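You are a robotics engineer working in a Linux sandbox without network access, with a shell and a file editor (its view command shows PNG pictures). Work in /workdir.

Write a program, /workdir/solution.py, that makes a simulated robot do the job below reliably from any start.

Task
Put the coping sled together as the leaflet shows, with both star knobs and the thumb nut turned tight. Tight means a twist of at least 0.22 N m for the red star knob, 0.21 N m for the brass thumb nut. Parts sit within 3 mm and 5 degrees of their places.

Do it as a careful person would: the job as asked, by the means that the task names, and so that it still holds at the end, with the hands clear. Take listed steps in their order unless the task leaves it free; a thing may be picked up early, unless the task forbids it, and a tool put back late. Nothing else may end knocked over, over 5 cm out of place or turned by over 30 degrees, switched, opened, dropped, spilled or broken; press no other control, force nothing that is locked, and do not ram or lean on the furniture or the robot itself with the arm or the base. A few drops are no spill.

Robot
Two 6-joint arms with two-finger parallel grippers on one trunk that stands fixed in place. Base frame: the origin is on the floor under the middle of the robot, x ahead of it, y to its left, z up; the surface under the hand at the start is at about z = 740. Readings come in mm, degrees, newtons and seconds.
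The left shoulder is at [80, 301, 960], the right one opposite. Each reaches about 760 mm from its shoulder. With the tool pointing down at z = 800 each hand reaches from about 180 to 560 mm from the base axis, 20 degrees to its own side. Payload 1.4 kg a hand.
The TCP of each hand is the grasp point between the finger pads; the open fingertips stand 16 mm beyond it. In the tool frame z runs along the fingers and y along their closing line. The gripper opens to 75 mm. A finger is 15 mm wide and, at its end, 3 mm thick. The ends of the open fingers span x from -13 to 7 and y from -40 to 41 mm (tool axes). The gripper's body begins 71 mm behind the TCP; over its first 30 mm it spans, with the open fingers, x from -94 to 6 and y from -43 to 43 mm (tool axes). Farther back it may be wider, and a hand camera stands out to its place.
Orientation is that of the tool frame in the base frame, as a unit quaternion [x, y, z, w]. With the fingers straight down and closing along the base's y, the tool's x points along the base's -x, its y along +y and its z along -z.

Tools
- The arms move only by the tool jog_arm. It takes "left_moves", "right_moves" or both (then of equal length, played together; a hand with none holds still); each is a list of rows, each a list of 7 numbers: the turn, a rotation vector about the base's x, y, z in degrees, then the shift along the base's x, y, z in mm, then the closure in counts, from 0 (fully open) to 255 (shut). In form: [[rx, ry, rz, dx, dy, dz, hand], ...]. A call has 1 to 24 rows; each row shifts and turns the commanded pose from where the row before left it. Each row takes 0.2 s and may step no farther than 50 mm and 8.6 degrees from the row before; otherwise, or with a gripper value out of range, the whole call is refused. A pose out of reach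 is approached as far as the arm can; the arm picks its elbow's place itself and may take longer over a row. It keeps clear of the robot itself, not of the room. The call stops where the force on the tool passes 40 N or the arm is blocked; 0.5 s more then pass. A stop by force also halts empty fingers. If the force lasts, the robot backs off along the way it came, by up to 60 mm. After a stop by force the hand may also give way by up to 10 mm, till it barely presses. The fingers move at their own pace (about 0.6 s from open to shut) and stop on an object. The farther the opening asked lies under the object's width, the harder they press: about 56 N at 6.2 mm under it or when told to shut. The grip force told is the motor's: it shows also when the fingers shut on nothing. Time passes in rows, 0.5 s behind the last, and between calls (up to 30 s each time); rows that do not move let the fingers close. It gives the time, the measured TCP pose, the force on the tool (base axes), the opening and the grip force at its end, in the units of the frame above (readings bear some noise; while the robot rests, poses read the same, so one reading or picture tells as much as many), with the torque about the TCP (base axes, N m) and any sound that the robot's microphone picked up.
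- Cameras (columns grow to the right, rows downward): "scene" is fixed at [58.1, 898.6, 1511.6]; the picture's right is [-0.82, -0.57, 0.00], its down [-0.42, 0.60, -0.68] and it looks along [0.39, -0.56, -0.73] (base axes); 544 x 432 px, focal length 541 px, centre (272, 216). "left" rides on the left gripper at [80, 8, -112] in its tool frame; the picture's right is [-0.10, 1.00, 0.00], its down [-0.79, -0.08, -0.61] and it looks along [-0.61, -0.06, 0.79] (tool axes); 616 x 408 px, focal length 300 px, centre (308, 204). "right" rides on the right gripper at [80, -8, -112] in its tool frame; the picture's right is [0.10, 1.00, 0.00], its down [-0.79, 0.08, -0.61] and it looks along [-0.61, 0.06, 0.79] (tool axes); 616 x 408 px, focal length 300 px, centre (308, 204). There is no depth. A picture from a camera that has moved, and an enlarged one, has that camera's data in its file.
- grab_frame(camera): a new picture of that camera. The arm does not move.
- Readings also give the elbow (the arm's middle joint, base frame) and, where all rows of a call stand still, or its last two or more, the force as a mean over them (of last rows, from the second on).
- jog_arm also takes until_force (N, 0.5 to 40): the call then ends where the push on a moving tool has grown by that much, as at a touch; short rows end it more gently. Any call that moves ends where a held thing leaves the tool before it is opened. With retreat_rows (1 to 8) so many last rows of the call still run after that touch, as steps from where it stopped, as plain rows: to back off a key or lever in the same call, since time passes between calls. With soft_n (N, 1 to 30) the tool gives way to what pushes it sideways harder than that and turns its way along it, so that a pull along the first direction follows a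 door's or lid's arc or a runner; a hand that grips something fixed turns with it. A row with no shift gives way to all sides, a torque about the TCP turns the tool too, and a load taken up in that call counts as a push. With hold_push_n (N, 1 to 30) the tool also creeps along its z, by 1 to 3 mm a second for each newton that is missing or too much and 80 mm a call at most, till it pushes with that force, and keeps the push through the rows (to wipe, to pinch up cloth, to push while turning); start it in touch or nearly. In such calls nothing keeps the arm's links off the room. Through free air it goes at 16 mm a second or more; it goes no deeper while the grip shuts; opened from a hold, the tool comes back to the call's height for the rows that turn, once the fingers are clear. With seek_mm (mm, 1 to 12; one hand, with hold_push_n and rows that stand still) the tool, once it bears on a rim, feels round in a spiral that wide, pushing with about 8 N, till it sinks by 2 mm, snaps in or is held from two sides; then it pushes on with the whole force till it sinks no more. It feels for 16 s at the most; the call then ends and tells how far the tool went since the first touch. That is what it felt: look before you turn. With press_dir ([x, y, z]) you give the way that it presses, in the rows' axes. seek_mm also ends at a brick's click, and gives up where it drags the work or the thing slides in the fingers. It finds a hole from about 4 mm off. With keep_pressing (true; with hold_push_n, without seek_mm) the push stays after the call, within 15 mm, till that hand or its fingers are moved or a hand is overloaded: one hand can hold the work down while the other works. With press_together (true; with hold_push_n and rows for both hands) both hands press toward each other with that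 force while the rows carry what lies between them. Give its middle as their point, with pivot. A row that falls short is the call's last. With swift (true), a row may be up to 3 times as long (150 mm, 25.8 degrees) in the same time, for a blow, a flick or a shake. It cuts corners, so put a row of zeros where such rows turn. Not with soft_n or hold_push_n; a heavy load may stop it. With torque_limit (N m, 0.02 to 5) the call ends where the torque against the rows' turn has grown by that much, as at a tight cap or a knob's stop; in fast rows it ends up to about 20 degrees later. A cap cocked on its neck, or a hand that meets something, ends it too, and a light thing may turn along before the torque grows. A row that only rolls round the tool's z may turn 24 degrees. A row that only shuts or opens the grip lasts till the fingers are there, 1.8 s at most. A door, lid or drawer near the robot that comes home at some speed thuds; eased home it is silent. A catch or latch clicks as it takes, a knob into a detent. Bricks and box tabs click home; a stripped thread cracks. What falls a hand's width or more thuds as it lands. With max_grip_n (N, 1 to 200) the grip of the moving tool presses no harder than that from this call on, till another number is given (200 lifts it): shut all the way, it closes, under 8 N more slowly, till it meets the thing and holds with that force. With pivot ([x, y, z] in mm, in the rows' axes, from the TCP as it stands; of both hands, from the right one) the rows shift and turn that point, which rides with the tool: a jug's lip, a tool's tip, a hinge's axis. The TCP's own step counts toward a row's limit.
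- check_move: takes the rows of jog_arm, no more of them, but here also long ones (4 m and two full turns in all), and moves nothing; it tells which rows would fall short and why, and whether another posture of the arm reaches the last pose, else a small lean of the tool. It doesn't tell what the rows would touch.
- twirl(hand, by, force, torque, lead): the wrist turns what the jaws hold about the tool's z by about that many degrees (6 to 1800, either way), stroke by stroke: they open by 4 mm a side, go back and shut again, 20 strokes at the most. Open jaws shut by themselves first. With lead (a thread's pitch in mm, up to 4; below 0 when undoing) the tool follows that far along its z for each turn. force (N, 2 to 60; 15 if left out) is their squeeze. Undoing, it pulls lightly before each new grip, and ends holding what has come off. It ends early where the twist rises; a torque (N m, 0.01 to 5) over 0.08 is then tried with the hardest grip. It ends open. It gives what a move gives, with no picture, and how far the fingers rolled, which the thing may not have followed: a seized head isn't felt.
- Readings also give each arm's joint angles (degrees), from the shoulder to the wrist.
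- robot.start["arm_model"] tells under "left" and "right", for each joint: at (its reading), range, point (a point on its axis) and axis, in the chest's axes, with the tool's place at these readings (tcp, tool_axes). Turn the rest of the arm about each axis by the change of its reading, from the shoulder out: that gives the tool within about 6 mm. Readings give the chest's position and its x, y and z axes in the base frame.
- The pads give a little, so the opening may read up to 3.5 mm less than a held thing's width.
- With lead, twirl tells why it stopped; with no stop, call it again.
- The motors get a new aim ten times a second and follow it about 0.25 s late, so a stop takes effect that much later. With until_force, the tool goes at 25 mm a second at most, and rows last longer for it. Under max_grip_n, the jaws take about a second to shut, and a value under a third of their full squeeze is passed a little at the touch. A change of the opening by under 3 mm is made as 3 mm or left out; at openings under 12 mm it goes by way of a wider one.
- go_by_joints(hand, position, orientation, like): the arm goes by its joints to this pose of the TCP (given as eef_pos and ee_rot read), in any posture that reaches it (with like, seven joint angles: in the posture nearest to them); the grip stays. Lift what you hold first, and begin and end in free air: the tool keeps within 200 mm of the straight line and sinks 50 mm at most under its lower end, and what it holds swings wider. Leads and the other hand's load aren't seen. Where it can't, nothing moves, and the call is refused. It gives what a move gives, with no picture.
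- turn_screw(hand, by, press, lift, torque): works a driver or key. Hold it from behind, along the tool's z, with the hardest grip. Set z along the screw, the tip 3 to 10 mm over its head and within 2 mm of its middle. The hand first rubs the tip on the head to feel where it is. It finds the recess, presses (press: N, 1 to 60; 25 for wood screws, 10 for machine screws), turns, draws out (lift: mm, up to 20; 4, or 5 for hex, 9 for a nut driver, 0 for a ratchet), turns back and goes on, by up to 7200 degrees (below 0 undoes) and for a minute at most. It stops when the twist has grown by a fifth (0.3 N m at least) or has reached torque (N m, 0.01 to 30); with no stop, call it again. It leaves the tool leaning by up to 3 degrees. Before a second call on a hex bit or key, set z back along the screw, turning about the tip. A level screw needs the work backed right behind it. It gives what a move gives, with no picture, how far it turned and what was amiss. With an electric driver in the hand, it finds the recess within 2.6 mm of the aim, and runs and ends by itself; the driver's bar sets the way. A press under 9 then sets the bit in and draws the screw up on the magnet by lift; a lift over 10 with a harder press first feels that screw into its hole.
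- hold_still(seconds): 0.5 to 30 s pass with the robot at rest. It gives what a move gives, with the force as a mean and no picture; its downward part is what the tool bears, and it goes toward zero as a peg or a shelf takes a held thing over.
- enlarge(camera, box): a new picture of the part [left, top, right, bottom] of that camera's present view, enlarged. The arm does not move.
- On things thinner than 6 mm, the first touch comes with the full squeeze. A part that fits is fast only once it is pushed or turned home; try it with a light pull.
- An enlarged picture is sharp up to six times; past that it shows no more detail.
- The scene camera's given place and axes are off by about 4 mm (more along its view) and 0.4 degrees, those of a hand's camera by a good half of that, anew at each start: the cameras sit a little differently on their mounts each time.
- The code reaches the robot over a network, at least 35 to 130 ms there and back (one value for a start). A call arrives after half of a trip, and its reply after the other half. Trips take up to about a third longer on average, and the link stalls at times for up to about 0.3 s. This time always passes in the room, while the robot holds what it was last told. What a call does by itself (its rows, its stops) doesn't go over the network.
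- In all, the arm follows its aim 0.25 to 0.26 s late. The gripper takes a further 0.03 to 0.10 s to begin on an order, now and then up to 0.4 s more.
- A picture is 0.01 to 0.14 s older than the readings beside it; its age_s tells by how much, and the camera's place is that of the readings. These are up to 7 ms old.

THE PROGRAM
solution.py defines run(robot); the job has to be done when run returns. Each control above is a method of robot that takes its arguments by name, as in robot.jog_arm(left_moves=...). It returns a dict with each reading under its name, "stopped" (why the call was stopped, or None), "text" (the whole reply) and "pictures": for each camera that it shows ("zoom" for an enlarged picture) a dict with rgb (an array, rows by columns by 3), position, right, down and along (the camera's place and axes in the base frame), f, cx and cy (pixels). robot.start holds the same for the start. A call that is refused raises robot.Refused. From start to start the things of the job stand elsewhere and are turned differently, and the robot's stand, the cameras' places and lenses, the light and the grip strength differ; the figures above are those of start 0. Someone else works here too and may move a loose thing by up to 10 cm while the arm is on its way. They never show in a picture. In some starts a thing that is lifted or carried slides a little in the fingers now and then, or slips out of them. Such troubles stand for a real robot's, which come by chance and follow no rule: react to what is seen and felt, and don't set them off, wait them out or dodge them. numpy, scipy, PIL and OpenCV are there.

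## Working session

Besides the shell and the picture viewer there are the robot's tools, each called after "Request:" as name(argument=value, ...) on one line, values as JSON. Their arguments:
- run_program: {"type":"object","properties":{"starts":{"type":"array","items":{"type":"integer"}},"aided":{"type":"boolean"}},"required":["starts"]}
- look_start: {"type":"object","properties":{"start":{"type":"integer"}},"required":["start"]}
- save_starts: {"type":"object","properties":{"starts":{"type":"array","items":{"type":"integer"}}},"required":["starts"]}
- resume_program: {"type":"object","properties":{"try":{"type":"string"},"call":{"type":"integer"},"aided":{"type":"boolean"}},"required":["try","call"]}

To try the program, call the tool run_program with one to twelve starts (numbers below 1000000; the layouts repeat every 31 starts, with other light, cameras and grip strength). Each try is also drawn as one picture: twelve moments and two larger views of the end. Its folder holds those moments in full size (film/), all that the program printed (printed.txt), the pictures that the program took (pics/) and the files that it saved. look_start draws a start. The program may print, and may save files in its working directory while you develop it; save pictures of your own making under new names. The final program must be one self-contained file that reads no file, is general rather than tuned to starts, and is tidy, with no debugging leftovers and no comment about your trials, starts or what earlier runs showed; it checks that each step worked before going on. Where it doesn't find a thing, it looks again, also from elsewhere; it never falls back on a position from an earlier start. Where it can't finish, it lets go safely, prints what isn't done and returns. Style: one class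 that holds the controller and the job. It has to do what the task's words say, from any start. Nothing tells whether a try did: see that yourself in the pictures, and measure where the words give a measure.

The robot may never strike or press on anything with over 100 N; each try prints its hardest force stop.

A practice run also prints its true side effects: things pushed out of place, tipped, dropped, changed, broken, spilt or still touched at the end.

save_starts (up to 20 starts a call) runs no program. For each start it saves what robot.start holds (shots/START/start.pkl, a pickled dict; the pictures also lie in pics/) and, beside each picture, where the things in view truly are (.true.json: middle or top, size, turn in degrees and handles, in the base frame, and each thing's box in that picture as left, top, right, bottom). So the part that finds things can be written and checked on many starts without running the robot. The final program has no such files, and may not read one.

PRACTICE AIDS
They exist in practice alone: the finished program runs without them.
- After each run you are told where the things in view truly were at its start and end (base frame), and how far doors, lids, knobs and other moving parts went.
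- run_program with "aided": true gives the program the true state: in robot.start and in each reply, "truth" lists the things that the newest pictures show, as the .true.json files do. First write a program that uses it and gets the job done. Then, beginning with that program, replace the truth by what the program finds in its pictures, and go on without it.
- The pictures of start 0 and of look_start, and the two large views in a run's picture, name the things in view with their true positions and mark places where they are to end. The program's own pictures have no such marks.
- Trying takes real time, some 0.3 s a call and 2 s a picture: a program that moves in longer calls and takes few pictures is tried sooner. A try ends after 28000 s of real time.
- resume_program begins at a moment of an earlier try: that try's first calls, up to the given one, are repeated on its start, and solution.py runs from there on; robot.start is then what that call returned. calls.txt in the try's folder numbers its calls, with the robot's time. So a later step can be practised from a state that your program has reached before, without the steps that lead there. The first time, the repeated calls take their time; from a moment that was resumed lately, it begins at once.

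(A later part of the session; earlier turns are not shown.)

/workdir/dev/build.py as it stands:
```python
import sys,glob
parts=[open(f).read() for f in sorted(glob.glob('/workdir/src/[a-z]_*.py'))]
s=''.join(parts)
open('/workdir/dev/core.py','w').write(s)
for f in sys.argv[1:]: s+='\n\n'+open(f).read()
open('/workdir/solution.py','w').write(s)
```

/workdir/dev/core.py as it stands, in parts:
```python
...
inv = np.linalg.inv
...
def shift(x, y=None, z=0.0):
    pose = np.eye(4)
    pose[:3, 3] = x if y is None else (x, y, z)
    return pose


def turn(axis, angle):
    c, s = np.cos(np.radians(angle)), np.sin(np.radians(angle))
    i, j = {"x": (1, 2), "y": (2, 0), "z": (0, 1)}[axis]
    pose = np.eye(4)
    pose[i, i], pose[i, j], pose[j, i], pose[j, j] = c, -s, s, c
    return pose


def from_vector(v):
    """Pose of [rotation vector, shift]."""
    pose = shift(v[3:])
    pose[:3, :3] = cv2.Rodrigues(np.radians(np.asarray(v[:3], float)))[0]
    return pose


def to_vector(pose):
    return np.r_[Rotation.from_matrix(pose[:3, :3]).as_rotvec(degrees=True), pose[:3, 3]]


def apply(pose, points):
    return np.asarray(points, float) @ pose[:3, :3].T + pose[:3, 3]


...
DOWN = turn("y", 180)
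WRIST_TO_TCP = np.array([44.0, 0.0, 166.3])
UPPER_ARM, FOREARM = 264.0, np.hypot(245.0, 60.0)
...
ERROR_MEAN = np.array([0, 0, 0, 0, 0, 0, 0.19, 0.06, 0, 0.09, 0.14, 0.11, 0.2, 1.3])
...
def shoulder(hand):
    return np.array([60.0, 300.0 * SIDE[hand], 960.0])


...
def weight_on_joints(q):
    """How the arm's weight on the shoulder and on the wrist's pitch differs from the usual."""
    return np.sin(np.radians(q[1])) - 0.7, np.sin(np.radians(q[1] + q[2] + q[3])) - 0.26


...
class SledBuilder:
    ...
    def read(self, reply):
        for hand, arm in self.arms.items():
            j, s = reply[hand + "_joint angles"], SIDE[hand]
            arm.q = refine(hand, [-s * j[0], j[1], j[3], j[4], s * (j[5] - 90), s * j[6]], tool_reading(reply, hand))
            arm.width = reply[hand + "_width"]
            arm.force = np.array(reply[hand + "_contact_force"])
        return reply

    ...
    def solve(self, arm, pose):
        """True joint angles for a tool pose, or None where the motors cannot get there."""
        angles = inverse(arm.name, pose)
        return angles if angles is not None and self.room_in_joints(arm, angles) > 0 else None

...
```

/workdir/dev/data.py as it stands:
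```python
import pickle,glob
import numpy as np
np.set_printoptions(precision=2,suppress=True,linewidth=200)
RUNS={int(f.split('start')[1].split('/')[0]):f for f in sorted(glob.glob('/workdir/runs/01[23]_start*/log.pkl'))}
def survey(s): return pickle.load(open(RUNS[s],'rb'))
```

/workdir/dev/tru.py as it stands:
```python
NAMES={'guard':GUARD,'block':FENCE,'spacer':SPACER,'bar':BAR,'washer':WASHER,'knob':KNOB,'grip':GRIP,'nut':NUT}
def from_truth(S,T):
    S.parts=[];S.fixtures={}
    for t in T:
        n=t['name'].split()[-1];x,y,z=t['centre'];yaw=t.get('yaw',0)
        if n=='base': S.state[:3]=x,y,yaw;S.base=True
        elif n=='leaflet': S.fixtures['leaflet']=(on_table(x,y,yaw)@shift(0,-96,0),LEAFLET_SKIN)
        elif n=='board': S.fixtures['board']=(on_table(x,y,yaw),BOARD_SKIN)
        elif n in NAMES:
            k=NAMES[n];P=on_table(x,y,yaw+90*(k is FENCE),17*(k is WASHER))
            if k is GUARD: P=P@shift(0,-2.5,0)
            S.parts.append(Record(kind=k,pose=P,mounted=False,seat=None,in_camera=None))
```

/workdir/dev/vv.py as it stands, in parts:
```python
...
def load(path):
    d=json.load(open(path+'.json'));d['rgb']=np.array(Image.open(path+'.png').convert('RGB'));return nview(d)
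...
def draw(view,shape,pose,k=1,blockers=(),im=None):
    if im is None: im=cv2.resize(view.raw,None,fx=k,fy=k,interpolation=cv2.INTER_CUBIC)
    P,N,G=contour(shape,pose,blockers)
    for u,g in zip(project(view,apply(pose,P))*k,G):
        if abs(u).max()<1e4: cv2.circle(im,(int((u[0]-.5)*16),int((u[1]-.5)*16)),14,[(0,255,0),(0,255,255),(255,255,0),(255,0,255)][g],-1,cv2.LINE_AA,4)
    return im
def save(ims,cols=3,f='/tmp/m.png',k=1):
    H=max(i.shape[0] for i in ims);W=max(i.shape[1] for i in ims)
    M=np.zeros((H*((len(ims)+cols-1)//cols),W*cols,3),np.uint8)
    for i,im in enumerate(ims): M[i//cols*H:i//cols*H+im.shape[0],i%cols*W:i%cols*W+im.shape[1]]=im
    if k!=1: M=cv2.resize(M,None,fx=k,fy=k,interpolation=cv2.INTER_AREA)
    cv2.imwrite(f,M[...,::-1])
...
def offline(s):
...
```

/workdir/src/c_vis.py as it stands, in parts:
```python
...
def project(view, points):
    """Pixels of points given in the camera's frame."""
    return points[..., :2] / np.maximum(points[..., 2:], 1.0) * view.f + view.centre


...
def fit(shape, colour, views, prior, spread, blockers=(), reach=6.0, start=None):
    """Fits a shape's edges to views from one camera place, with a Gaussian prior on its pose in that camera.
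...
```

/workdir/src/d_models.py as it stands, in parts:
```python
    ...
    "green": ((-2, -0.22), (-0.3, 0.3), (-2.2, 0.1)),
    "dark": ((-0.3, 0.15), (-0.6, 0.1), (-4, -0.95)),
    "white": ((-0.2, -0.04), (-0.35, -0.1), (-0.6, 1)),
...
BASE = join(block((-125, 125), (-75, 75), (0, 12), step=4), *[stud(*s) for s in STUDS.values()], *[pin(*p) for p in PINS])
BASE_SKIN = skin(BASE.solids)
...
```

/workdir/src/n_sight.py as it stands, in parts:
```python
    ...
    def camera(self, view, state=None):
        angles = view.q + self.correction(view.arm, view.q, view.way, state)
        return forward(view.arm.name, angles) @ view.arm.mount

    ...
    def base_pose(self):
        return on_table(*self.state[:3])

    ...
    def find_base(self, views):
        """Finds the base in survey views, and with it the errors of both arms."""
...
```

View /tmp/m.png

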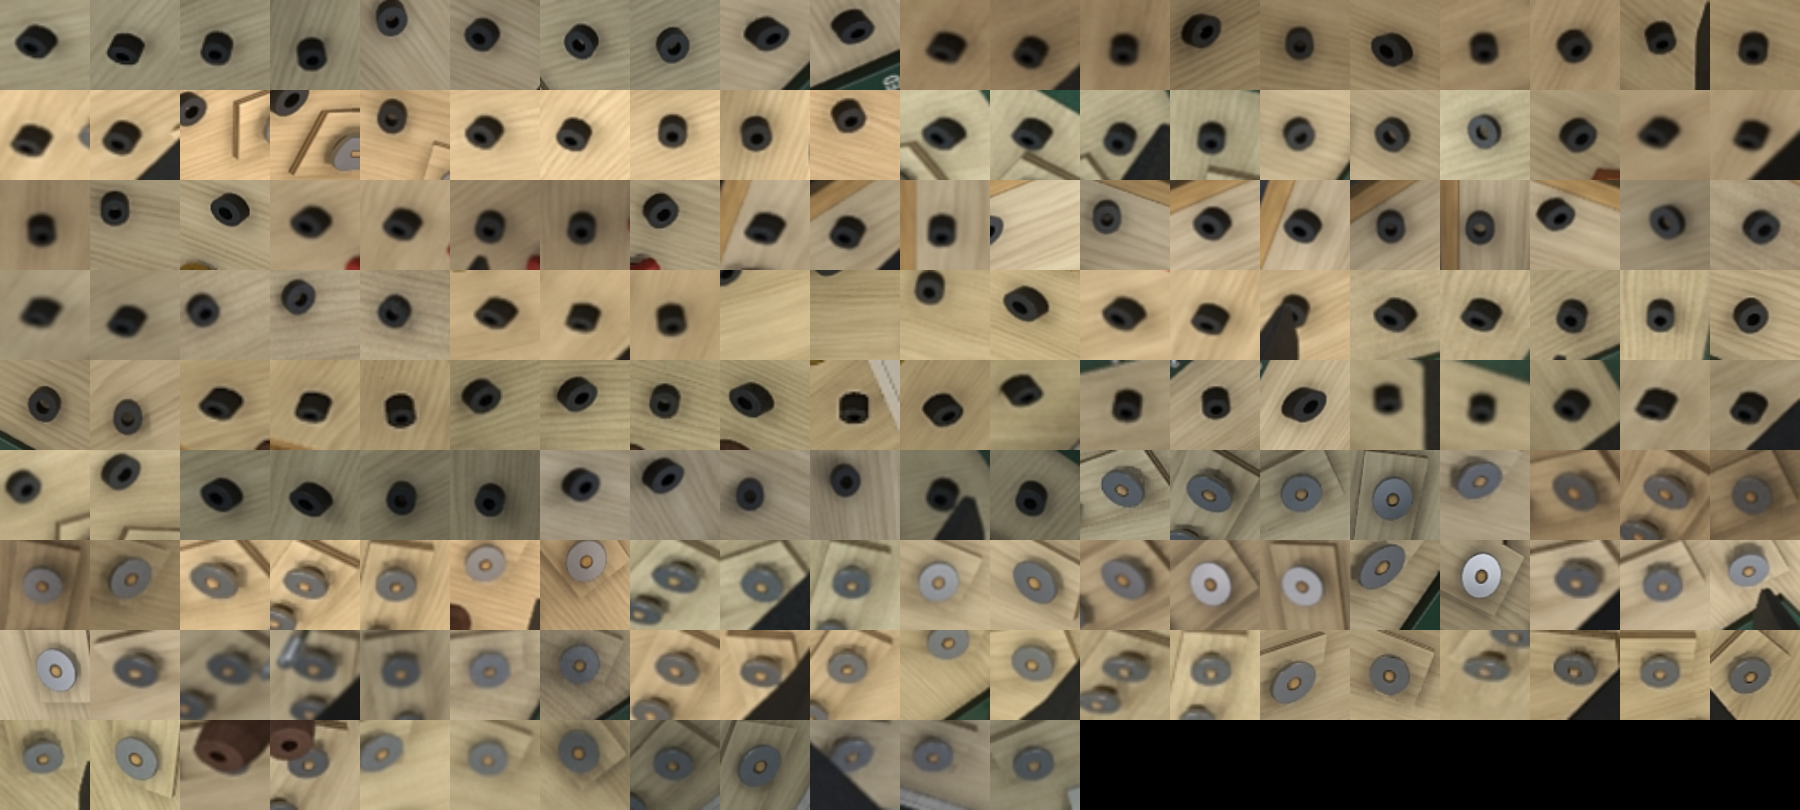

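```bash
cd /workdir; sed -i 's/"dark": ((-0.3, 0.15), (-0.6, 0.1), (-4, -0.95))/"dark": ((-0.35, 0.12), (-0.75, 0.02), (-4, -0.62))/' src/d_models.py; cd dev; python3 d1.py | tail -16 | grep -E "spacer|washer"; cat > k1.py <<'EOF'
from vv import *
exec(open('tru.py').read())
rows=pickle.load(open('/tmp/det.pkl','rb'));D={}
for s in sorted(RUNS):
    S,V,T=offline(s);S.find_base(V);st=S.state.copy();from_truth(S,T);B=S.base_pose();S.parts=[];S.state=st
    for vi,v in enumerate(V):
        E=inv(S.camera(v))@S.base_pose();f=fit(BASE,'green',[v],E,np.diag([2,2,2,6,6,6.])**2,v.fingers,8)
        pts=[(r['truth'][:3,3]+[0,0,8],apply(r['pose'],[0,0,8])) for r in rows if r['s']==s and r['vi']==vi and r['d']<50 and r['share']>.85 and r['w']>.9 and r['o']>.65 and r['k'] not in('chip guard','walnut grip') and not(s==3 and r['k']=='clamp bar')]
        D.setdefault((s,v.arm.name),[]).append(dict(q=v.q,way=v.way,mount=v.arm.mount,told=v.arm.told_mount,B=B,base=f if f.share>.7 and f.count>60 else None,pts=pts))
pickle.dump(D,open('/tmp/cal.pkl','wb'))
print(sum(len(o['pts']) for d in D.values() for o in d),sum(o['base'] is not None for d in D.values() for o in d))
EOF
python3 k1.py; cat > k2.py <<'EOF'
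from vv import *
D=pickle.load(open('/tmp/cal.pkl','rb'))
def fk(hand,q,L):
    F=shift(shoulder(hand)+L[:3])@turn('x',L[9])@turn('y',L[10])@turn('z',q[0])
    for off,ax,a in(((20,0,0),'y',q[1]),((0,L[6],UPPER_ARM+L[3]),'y',q[2]-90),((245+L[4],0,60),'y',q[3]-90),((0,0,-74+L[5]),'x',q[4]),((0,0,0),'z',q[5])): F=F@shift(*off)@turn(ax,a)
    return F@DOWN@shift(WRIST_TO_TCP+[L[7],0,L[8]])
groups=dict(off=[3.]*6,play=[.1]*6,mrot=[.3]*3,mpos=[1.]*3,sagS=[1.],sagE=[1.],sagP=[1.],sagR=[1.],gain=[2.]*6,len=[0,0,0,2,2,2,2,2,2,0,0],stand=[3,3,3,0,0,0,0,0,0,.5,.5])
def resid(x,use,hand,obs,split=False):
    P={};i=0
    for g in groups:
        n=len(groups[g]);P[g]=x[i:i+n]*np.array(groups[g]) if g in use else np.zeros(n);i+=n*(g in use)
    r1=[];r2=[];r3=[]
    for o in obs:
        q=o['q'];w=weight_on_joints(q)
        a=q+P['off']-(ERROR_MEAN[6:12]+P['play'])*o['way']+np.array([0,(.2+P['sagS'][0])*w[0],P['sagE'][0]*(np.sin(np.radians(q[1]+q[2]))-.7),(1.3+P['sagP'][0])*w[1],P['sagR'][0]*np.sin(np.radians(q[4])),0])+P['gain']*np.radians(q-[0,40,80,60,0,0])
        C=inv(fk(hand,a,P['len']+P['stand'])@o['mount']@from_vector(np.r_[P['mrot'],P['mpos']]))
        for W,X in o['pts']:
            Y=apply(C,W);r1+=list((Y-X*(Y@X)/(X@X))[:2]/.7)
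        if o['base']:
            e=to_vector(inv(C@o['B'])@o['base'].pose);r2.append(e)
            r3+=list(np.linalg.solve(np.linalg.cholesky(o['base'].spread*4+np.diag([.1,.1,.35,.5,.5,.4])**2),e))
    if split: return np.array(r1)*.7,np.array(r2),P
    return np.r_[r1,r3,x]
def run(use,show=False):
    R1=[];R2=[];c=0;PP=[]
    for (s,h),obs in D.items():
        n=sum(len(groups[g]) for g in use);r=least_squares(resid,np.zeros(n),args=(use,h,obs),loss='soft_l1',max_nfev=12);a,b,P=resid(r.x,use,h,obs,True);R1+=list(a);R2+=list(b);c+=r.cost;PP.append(np.concatenate([P[g] for g in use]))
        if show: print(s,h,PP[-1],'%.2f'%np.std(a))
    print(use,'cost %.0f'%c,'pts %.2f'%(1.48*np.median(np.abs(R1))),1.48*np.median(np.abs(R2),0),'mean',np.mean(R2,0));print('   m',np.mean(PP,0)[6:],'sd',np.std(PP,0)[6:])
if __name__=='__main__':
    run(['off'],True)
    for g in list(groups)[1:]: run(['off',g])
EOF
python3 k2.py
```

```text
15 3.2s [('block', 3), ('spacer', 8), ('washer', 4), ('block', 3), ('spacer', 8), ('washer', 5), ('bar', 2), ('grip', 3), ('guard', 5), ('knob', 8), ('knob', 4), ('nut', 8)]
spacer 1 132 [0.46 0.53 0.67 0.78 0.9 ] [0.37 0.58 0.78 1.   1.  ] [0.98 1.   1.   1.   1.  ] [0.41 0.48 0.62 0.76 0.86]
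spacer 0 260 [0.45 0.47 0.57 0.71 0.86] [0.   0.   0.37 0.69 1.  ] [0.   0.   0.04 0.63 1.  ] [0.21 0.32 0.61 0.92 0.98]
washer 1 143 [0.45 0.52 0.71 0.8  0.89] [0.42 0.83 0.95 1.   1.  ] [0.88 1.   1.   1.   1.  ] [0.45 0.54 0.69 0.79 0.96]
washer 0 61 [0.45 0.47 0.53 0.66 0.74] [0.   0.12 0.35 0.79 1.  ] [0.   0.   0.27 0.65 0.95] [0.23 0.38 0.65 0.96 1.  ]
407 95
0 left [-0.56  0.12 -0.21 -1.77 -1.05  1.51] 5.43
0 right [-0.35  1.76 -2.11  2.35 -1.55  1.02] 6.18
1 left [ 0.55  0.69 -1.44  0.94 -1.52 -0.59] 1.11
1 right [-2.06  4.54 -6.91  7.15  3.08 -0.17] 2.95
2 left [ 0.99  1.61 -2.86  3.78 -0.82 -0.64] 3.74
2 right [ 0.9  -1.53  2.66 -3.16 -0.79  1.23] 1.48
3 left [ 0.62  1.53 -2.28  2.78  0.9  -0.15] 2.02
3 right [ 0.63 -0.8   1.14 -1.59 -1.25 -1.85] 0.97
5 left [-0.64  2.18 -3.7   4.06  2.69 -6.04] 3.86
5 right [ 0.13 -1.73  2.94 -3.91  0.34 -1.03] 3.15
6 left [-1.03  0.8  -1.42  2.41  2.34 -4.55] 4.35
6 right [ 0.67  1.12 -2.57  2.54 -2.13  1.73] 1.78
8 left [ 0.04  3.22 -5.14  5.49  2.26  1.6 ] 4.37
8 right [-0.76  3.9  -6.67  6.75  0.3  -1.67] 3.75
9 left [-1.18 -1.33  1.74 -3.15 -0.38  0.91] 3.55
9 right [ 0.57 -1.27  2.07 -2.59 -0.31 -0.4 ] 1.52
10 left [-0.97 -1.51  2.33 -2.53  1.08 -4.12] 1.56
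10 right [ 0.74 -2.29  3.18 -3.17 -1.3  -0.31] 1.79
11 left [-1.23 -1.62  2.65 -3.39  0.79 -1.31] 2.66
11 right [-0.25  1.59 -2.9   2.13 -0.15  2.51] 1.85
13 left [ 0.11  0.96 -1.91  2.04  0.22 -0.71] 1.45
13 right [-0.27  0.44 -1.1   0.99  0.14  1.81] 0.88
15 left [ 0.4   0.67 -1.43  1.73  0.25  1.22] 1.45
15 right [-1.82  1.93 -2.47  3.88  0.68  0.69] 2.00
['off'] cost 3209 pts 1.67 [0.92 0.74 0.34 4.1  3.15 3.44] mean [-0.71  0.   -0.15 -0.06  1.93 -3.57]
   m [] sd []
['off', 'play'] cost 2676 pts 1.03 [0.71 0.8  0.43 3.74 2.29 2.94] mean [-0.62  0.01 -0.14 -0.19  1.81 -3.1 ]
   m [-0.    0.07  0.1  -0.01  0.03  0.03] sd [0.17 0.1  0.07 0.07 0.23 0.09]
['off', 'mrot'] cost 3109 pts 1.39 [0.83 0.75 0.35 4.28 3.15 3.18] mean [-0.64  0.   -0.14 -0.01  2.02 -3.49]
   m [ 0.09 -0.05 -0.07] sd [0.37 0.33 0.27]
['off', 'mpos'] cost 3070 pts 1.36 [0.8  0.72 0.32 3.74 2.77 3.05] mean [-0.65  0.01 -0.14 -0.15  1.86 -3.47]
   m [-0.39 -0.89 -0.98] sd [1.18 1.2  2.39]
['off', 'sagS'] cost 2982 pts 1.45 [0.84 0.74 0.38 4.   3.08 3.55] mean [-0.56  0.02 -0.14 -0.11  1.76 -3.63]
   m [0.68] sd [1.15]
['off', 'sagE'] cost 3217 pts 1.67 [0.96 0.74 0.34 4.11 3.25 3.45] mean [-0.69  0.01 -0.15 -0.06  1.95 -3.56]
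   m [0.14] sd [0.35]
['off', 'sagP'] cost 3176 pts 1.61 [0.98 0.77 0.35 4.   3.15 3.36] mean [-0.72 -0.01 -0.14 -0.05  1.97 -3.58]
   m [-0.06] sd [0.88]
['off', 'sagR'] cost 3152 pts 1.56 [0.85 0.76 0.36 3.97 2.85 3.56] mean [-0.71 -0.01 -0.16 -0.14  1.87 -3.6 ]
   m [-0.73] sd [2.64]
['off', 'gain'] cost 2046 pts 0.88 [0.73 0.77 0.59 2.44 2.53 3.95] mean [-0.31 -0.06 -0.18 -0.55  2.14 -3.85]
   m [-0.22  0.43 -0.39  0.24 -1.19 -0.29] sd [0.95 1.58 0.94 0.49 2.04 0.35]
['off', 'len'] cost 2912 pts 1.33 [0.83 0.62 0.37 4.16 2.97 2.83] mean [-0.56  0.01 -0.14 -0.04  1.9  -3.43]
   m [ 0.    0.    0.   -1.15 -1.05  0.08  0.26  1.32 -0.01  0.    0.  ] sd [0.   0.   0.   3.25 2.71 0.87 2.76 2.9  1.48 0.   0.  ]
['off', 'stand'] cost 1660 pts 0.59 [0.51 0.51 0.39 2.89 2.35 3.3 ] mean [-0.34 -0.06 -0.18 -0.36  2.38 -3.41]
   m [-2.27 -0.56 -0.4   0.    0.    0.    0.    0.    0.    0.16 -0.94] sd [8.11 3.22 1.68 0.   0.   0.   0.   0.   0.   0.24 0.55]
```

```bash
cd /workdir/dev; cat > k3.py <<'EOF'
from k2 import *
groups['stand']=[10,10,10,0,0,0,0,0,0,1.5,1.5]
run(['off','stand'],True)
for g in ('play','mrot','mpos','sagS','sagP','gain','len'): run(['off','stand',g])
EOF
python3 k3.py | sed 's/  0\.  *0\.  *0\.  *0\.  *0\.  *0\. / /'; python3 - <<'EOF'
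import pickle
for s in (0,1,2,5,8,9):
    d=pickle.load(open(f'/workdir/shots/{s}/start.pkl','rb'));print(s,d['chest position'],d['chest axes'],d['arm_model']['left'] if s==5 else '')
EOF
```

```text
0 left [  0.53   0.69  -2.44  -1.91  -1.75   0.8  -19.08   3.64  -0.53   0.     0.    -0.     0.    -0.     0.     0.46   0.19] 1.34
0 right [-0.04  0.8   0.7   0.78 -1.4   0.62  3.87  2.6   3.11  0.    0.    0.   -0.   -0.   -0.   -0.34 -0.63] 6.38
1 left [ 0.5   1.13  0.1  -0.89 -1.71 -0.44 -5.2   1.01  2.13 -0.   -0.    0.    0.   -0.   -0.    0.19 -1.19] 0.48
1 right [-1.52  1.21  0.93  1.93  3.83 -0.92  5.83 -3.29  2.19 -0.   -0.    0.    0.    0.    0.   -0.44 -0.97] 1.04
2 left [ 0.04  0.38  1.25  1.09 -1.16  0.14  5.77  3.82  0.25  0.    0.   -0.    0.    0.    0.    0.31 -1.02] 0.80
2 right [ -0.11   0.82  -1.87  -0.49  -0.78   2.02 -12.9    5.12  -8.58   0.    -0.     0.    -0.    -0.     0.    -0.14  -0.95] 0.66
3 left [ 0.29  0.85  0.83  0.7   0.45  0.18  2.5  -0.76  4.66  0.    0.    0.   -0.    0.   -0.    0.69 -1.09] 0.82
3 right [  0.33   1.8   -1.13  -0.96  -1.23  -1.54 -10.07  -1.77  -5.25  -0.    -0.    -0.     0.     0.     0.     0.59  -1.72] 0.57
5 left [-0.88  1.32  0.46  1.86  2.67 -5.68  7.38 -4.83  1.36  0.    0.    0.    0.   -0.   -0.   -0.16 -1.21] 0.56
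5 right [  0.02   0.64  -1.47  -1.85  -0.03  -1.15 -13.53  -2.05  -4.13  -0.    -0.     0.     0.    -0.    -0.     0.14  -0.46] 0.67
6 left [-0.79  0.57  1.07  1.2   2.64 -4.91  7.12 -7.12 -0.22 -0.    0.    0.    0.    0.   -0.   -0.27 -1.01] 0.61
6 right [ 0.52  2.01 -0.05  0.15 -2.33  1.7  -1.75  3.61  0.36 -0.    0.   -0.    0.    0.    0.    0.39 -1.72] 0.43
8 left [-0.41  0.57  1.67  1.77  1.65  2.01 10.98 -0.67  2.7   0.   -0.    0.   -0.   -0.   -0.    0.34 -1.27] 0.70
8 right [ 0.14  1.56  0.37  2.3   0.52 -2.25  9.88 -4.24  1.53  0.   -0.   -0.    0.   -0.   -0.    0.16 -1.23] 0.50
9 left [  0.24  -0.05  -0.58  -2.72  -1.33  -0.96 -20.06   2.04 -11.57  -0.    -0.     0.     0.     0.     0.     0.02  -1.47] 1.25
9 right [  0.17   2.2   -2.05  -0.77  -0.59   0.03 -14.57   0.49 -10.13   0.     0.    -0.    -0.    -0.     0.     0.54  -2.08] 0.45
10 left [  0.39   1.    -1.5   -0.73   0.94  -5.06 -12.86  -5.7   -1.25   0.    -0.    -0.    -0.    -0.     0.     0.18  -0.68] 0.56
10 right [  0.32   0.86   0.08  -2.11  -1.45  -0.15 -10.02   1.16   0.27   0.    -0.     0.    -0.     0.     0.     0.5   -1.07] 0.53
11 left [  0.28   0.55  -1.74  -1.32   0.13  -2.61 -15.62  -4.09  -6.     0.     0.     0.    -0.     0.     0.     0.5   -0.68] 0.59
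11 right [-0.13  1.68 -1.03  0.73  0.05  2.42 -1.87  0.27 -4.15 -0.   -0.   -0.    0.    0.    0.   -0.02 -1.7 ] 0.53
13 left [ 0.09  1.    0.13  0.5   0.09 -0.7   1.31 -0.66  1.68  0.    0.   -0.   -0.   -0.    0.    0.01 -0.89] 0.48
13 right [-0.47  0.91 -0.13 -0.06  0.12  1.82 -1.93  2.76  1.88  0.    0.    0.   -0.    0.   -0.   -0.1  -0.67] 0.48
15 left [ 0.13  1.16  0.35  0.21  0.17  1.36  0.31 -0.41  2.27 -0.    0.    0.   -0.   -0.    0.    0.21 -1.24] 0.44
15 right [-0.09  1.48  1.22  1.99  0.37 -0.9  11.5  -2.54  2.43 -0.    0.   -0.    0.   -0.    0.    0.49 -1.13] 0.30
['off', 'stand'] cost 1390 pts 0.57 [0.45 0.47 0.44 2.61 2.42 3.92] mean [-0.17 -0.17 -0.19 -0.61  2.17 -3.48]
   m [-3.04 -0.48 -1.04    0.18 -1.08] sd [9.79 3.23 4.35 0.   0.   0.   0.   0.   0.   0.31 0.47]
['off', 'stand', 'play'] cost 1307 pts 0.46 [0.48 0.46 0.41 2.42 2.37 3.86] mean [-0.15 -0.14 -0.16 -0.59  2.3  -3.47]
   m [-2.59 -0.56 -1.57    0.21 -1.11  0.    0.02  0.03  0.02  0.06  0.01] sd [9.25 3.03 3.96 0.   0.   0.   0.   0.   0.   0.36 0.55 0.02 0.05 0.03 0.03 0.05 0.03]
['off', 'stand', 'mrot'] cost 1390 pts 0.55 [0.46 0.46 0.38 2.54 2.18 3.72] mean [-0.19 -0.14 -0.18 -0.75  2.04 -3.34]
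   m [-3.2  -0.45 -0.6     0.24 -1.11  0.11  0.   -0.05] sd [9.72 2.75 4.22 0.   0.   0.   0.   0.   0.   0.33 0.55 0.15 0.14 0.2 ]
['off', 'stand', 'mpos'] cost 1363 pts 0.53 [0.41 0.45 0.44 2.54 2.09 3.87] mean [-0.16 -0.17 -0.19 -0.61  2.15 -3.43]
   m [-2.66 -0.49 -0.93    0.18 -1.05  0.02 -0.45 -0.43] sd [9.83 3.16 3.97 0.   0.   0.   0.   0.   0.   0.32 0.49 0.52 0.49 0.36]
['off', 'stand', 'sagS'] cost 1398 pts 0.58 [0.49 0.51 0.41 2.59 2.37 3.73] mean [-0.15 -0.14 -0.16 -0.71  2.08 -3.49]
   m [-2.87 -0.35 -1.18    0.19 -1.01  0.16] sd [9.89 2.87 4.66 0.   0.   0.   0.   0.   0.   0.31 0.58 0.44]
['off', 'stand', 'sagP'] cost 1392 pts 0.57 [0.44 0.5  0.41 2.61 2.45 3.82] mean [-0.16 -0.16 -0.19 -0.65  2.12 -3.46]
   m [-3.07 -0.31 -1.35    0.15 -1.04  0.11] sd [9.78 3.09 4.14 0.   0.   0.   0.   0.   0.   0.32 0.5  0.36]
['off', 'stand', 'gain'] cost 1296 pts 0.46 [0.51 0.51 0.35 1.76 2.69 3.95] mean [-0.18 -0.16 -0.16 -0.63  2.4  -3.53]
   m [-1.72 -0.92 -0.97    0.21 -1.09  0.07 -0.25 -0.42 -0.25 -1.34 -0.19] sd [8.47 2.95 3.56 0.   0.   0.   0.   0.   0.   0.39 0.63 0.26 0.9  0.45 0.34 1.28 0.22]
['off', 'stand', 'len'] cost 1352 pts 0.51 [0.43 0.45 0.42 2.58 2.27 3.14] mean [-0.18 -0.13 -0.17 -0.71  2.06 -3.26]
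   m [-2.68 -0.46  0.25    0.21 -1.05  0.    0.    0.   -0.65  0.54 -0.09  0.13  0.84 -0.19  0.    0.  ] sd [9.79 2.6  3.01 0.   0.   0.   0.   0.   0.   0.34 0.53 0.   0.   0.   0.91 1.13 0.38 1.85 0.97 0.35 0.   0.  ]
0 [0.1, 0.1, 960.1] [[1.0, -0.0004, 0.0], [0.0004, 1.0, 0.0], [0.0, 0.0, 1.0]] 
1 [0.3, 0.1, 959.8] [[1.0, 0.0, 0.0], [0.0, 1.0, 0.0], [0.0, 0.0, 1.0]] 
2 [0.0, -0.2, 959.8] [[1.0, -0.0004, 0.0], [0.0004, 1.0, 0.0], [0.0, 0.0, 1.0]] 
5 [-0.1, -0.0, 959.9] [[1.0, -0.0004, 0.0], [0.0004, 1.0, 0.0], [0.0, 0.0, 1.0]] {'at': [25.63, 6.36, 0.0, 90.57, 82.39, 91.11, 24.8], 'range': [[-148.0, 173.0], [-88.0, 118.0], [0.0, 0.0], [2.0, 175.0], [-88.0, 88.0], [2.0, 178.0], [-118.0, 118.0]], 'point': [[60.0, 300.0, -40.9], [78.0, 291.3, 0.0], [78.0, 291.3, 0.0], [104.4, 278.7, 262.4], [330.2, 170.3, 292.4], [366.6, 152.9, 218.8], [331.7, 170.4, 183.1]], 'axis': [[0.0, 0.0, -1.0], [0.4326, 0.9016, 0.0], [0.0, 0.0, 0.0], [0.4326, 0.9016, 0.0], [0.4326, 0.9016, 0.0], [0.9015, -0.4326, 0.0118], [-0.019, -0.0124, 0.9997]], 'slides': [False, False, False, False, False, False, False], 'tcp': [290.2, 172.7, 51.3], 'tool_axes': [[-0.9997, 0.0146, -0.0189], [0.0144, 0.9998, 0.0127], [0.019, 0.0124, -0.9997]]}
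8 [-0.2, 0.1, 960.0] [[1.0, -0.0004, 0.0], [0.0004, 1.0, 0.0], [0.0, 0.0, 1.0]] 
9 [0.0, -0.0, 959.9] [[1.0, -0.0004, 0.0], [0.0004, 1.0, 0.0], [0.0, 0.0, 1.0]] 
```

```bash
cd /workdir/dev; cat > k4.py <<'EOF'
from k2 import *
groups['stand']=[10,10,10,0,0,0,0,0,0,1.5,1.5];use=['off','stand'];ims=[]
for s in (5,8,15):
    S,V,T=offline(s)
    for h in ('left','right'):
        obs=D[s,h];r=least_squares(resid,np.zeros(17),args=(use,h,obs),loss='soft_l1',max_nfev=20);E=list(resid(r.x,use,h,obs,True)[1])
        for v,o in zip([v for v in V if v.arm.name==h],obs):
            if o['base']:
                e=E.pop(0);print(len(ims),s,h,e,'%.2f'%o['base'].share,np.sqrt(np.diag(o['base'].spread)),len(o['pts']))
                u=project(v,apply(o['base'].pose,BASE_SKIN)).clip(0,v.size);a=(u.min(0)-10).clip(0).astype(int);b=(u.max(0)+10).astype(int)
                im=draw(v,BASE,o['base'].pose,2,v.fingers)[2*a[1]:2*b[1],2*a[0]:2*b[0]][:460,:640];ims.append(im)
save(ims[:12],3)
EOF
python3 k4.py
```

```text
0 5 left [ 0.59 -0.24 -0.1  -3.88  8.99 -2.42] 0.93 [0.44 0.36 0.25 0.9  1.05 1.73] 1
1 5 left [-0.07  0.07  0.08 -0.14 -0.28 -1.24] 0.77 [0.11 0.1  0.07 0.13 0.16 0.31] 4
2 5 left [-0.03  0.24  0.15 -0.48  0.35 -1.62] 0.76 [0.11 0.12 0.08 0.11 0.21 0.37] 1
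3 5 left [-0.09  0.21  0.27 -0.74 -0.2  -0.84] 0.83 [0.12 0.12 0.08 0.27 0.11 0.42] 3
4 5 right [  2.19   1.59  -1.55  -5.17 -18.28 -10.87] 0.97 [0.19 0.27 0.26 0.75 1.32 1.16] 5
5 5 right [  2.09   0.75  -1.33  -3.68 -22.53  -8.11] 0.95 [0.14 0.16 0.21 0.34 1.1  0.69] 2
6 5 right [-0.29  0.04  0.41 -0.7  -1.58 -1.11] 0.92 [0.13 0.1  0.08 0.15 0.18 0.27] 3
7 5 right [ 3.05 -0.59  0.77 -0.22 -5.3  -1.35] 0.92 [0.14 0.16 0.14 0.13 0.33 0.36] 3
8 8 left [ 0.2  -0.06 -0.15  2.11  1.63 -2.71] 0.86 [0.15 0.12 0.1  0.26 0.28 0.42] 4
9 8 left [ 0.28 -0.11 -0.11  2.15  0.65 -1.38] 0.73 [0.1  0.08 0.07 0.26 0.13 0.28] 1
10 8 left [-0.27  0.13  0.11 -0.29  1.1  -0.42] 0.87 [0.12 0.11 0.11 0.11 0.25 0.29] 3
11 8 left [-0.01  0.08  0.13  0.13 -0.1  -0.85] 0.87 [0.1  0.09 0.07 0.1  0.12 0.22] 1
12 8 right [-0.05  0.4   0.26 -3.46  1.02 -4.04] 0.95 [0.13 0.11 0.07 0.45 0.22 0.5 ] 6
13 8 right [ 0.03 -1.    0.03 -7.02  0.1  -3.18] 0.98 [0.15 0.11 0.07 0.32 0.1  0.3 ] 4
14 8 right [ 0.27 -0.02  0.36 -0.16  1.11 -1.47] 0.88 [0.13 0.11 0.1  0.17 0.27 0.36] 6
15 8 right [-0.05 -0.01  0.11  0.25  0.12 -2.31] 0.92 [0.1  0.09 0.06 0.13 0.1  0.23] 1
16 15 left [ 0.18 -0.28 -0.3   0.67  0.68 -0.82] 0.93 [0.14 0.1  0.07 0.17 0.22 0.39] 2
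17 15 left [ 0.25 -0.22 -0.33  0.34  0.19 -0.61] 0.96 [0.13 0.13 0.08 0.25 0.23 0.49] 0
18 15 left [-0.05  0.26 -0.17 -0.03  0.02 -0.74] 0.98 [0.11 0.09 0.07 0.08 0.15 0.24] 4
19 15 left [ 0.07  0.35 -0.16 -0.13 -0.3   0.08] 1.00 [0.11 0.12 0.11 0.26 0.24 0.53] 4
20 15 left [ 0.01  0.21 -0.07 -1.03  1.97 -1.89] 0.92 [0.11 0.12 0.1  0.15 0.33 0.42] 5
21 15 right [  0.38  -0.9   -0.6  -23.41   2.48  -7.23] 0.93 [0.18 0.11 0.09 1.46 0.2  0.75] 3
22 15 right [ 0.14  0.34  0.04 -3.66  2.64 -3.61] 0.89 [0.23 0.19 0.15 0.61 0.43 0.69] 6
23 15 right [  0.75  -1.02  -0.62 -11.4    1.93  -5.46] 0.99 [0.6  1.57 0.4  1.32 0.9  3.59] 5
```

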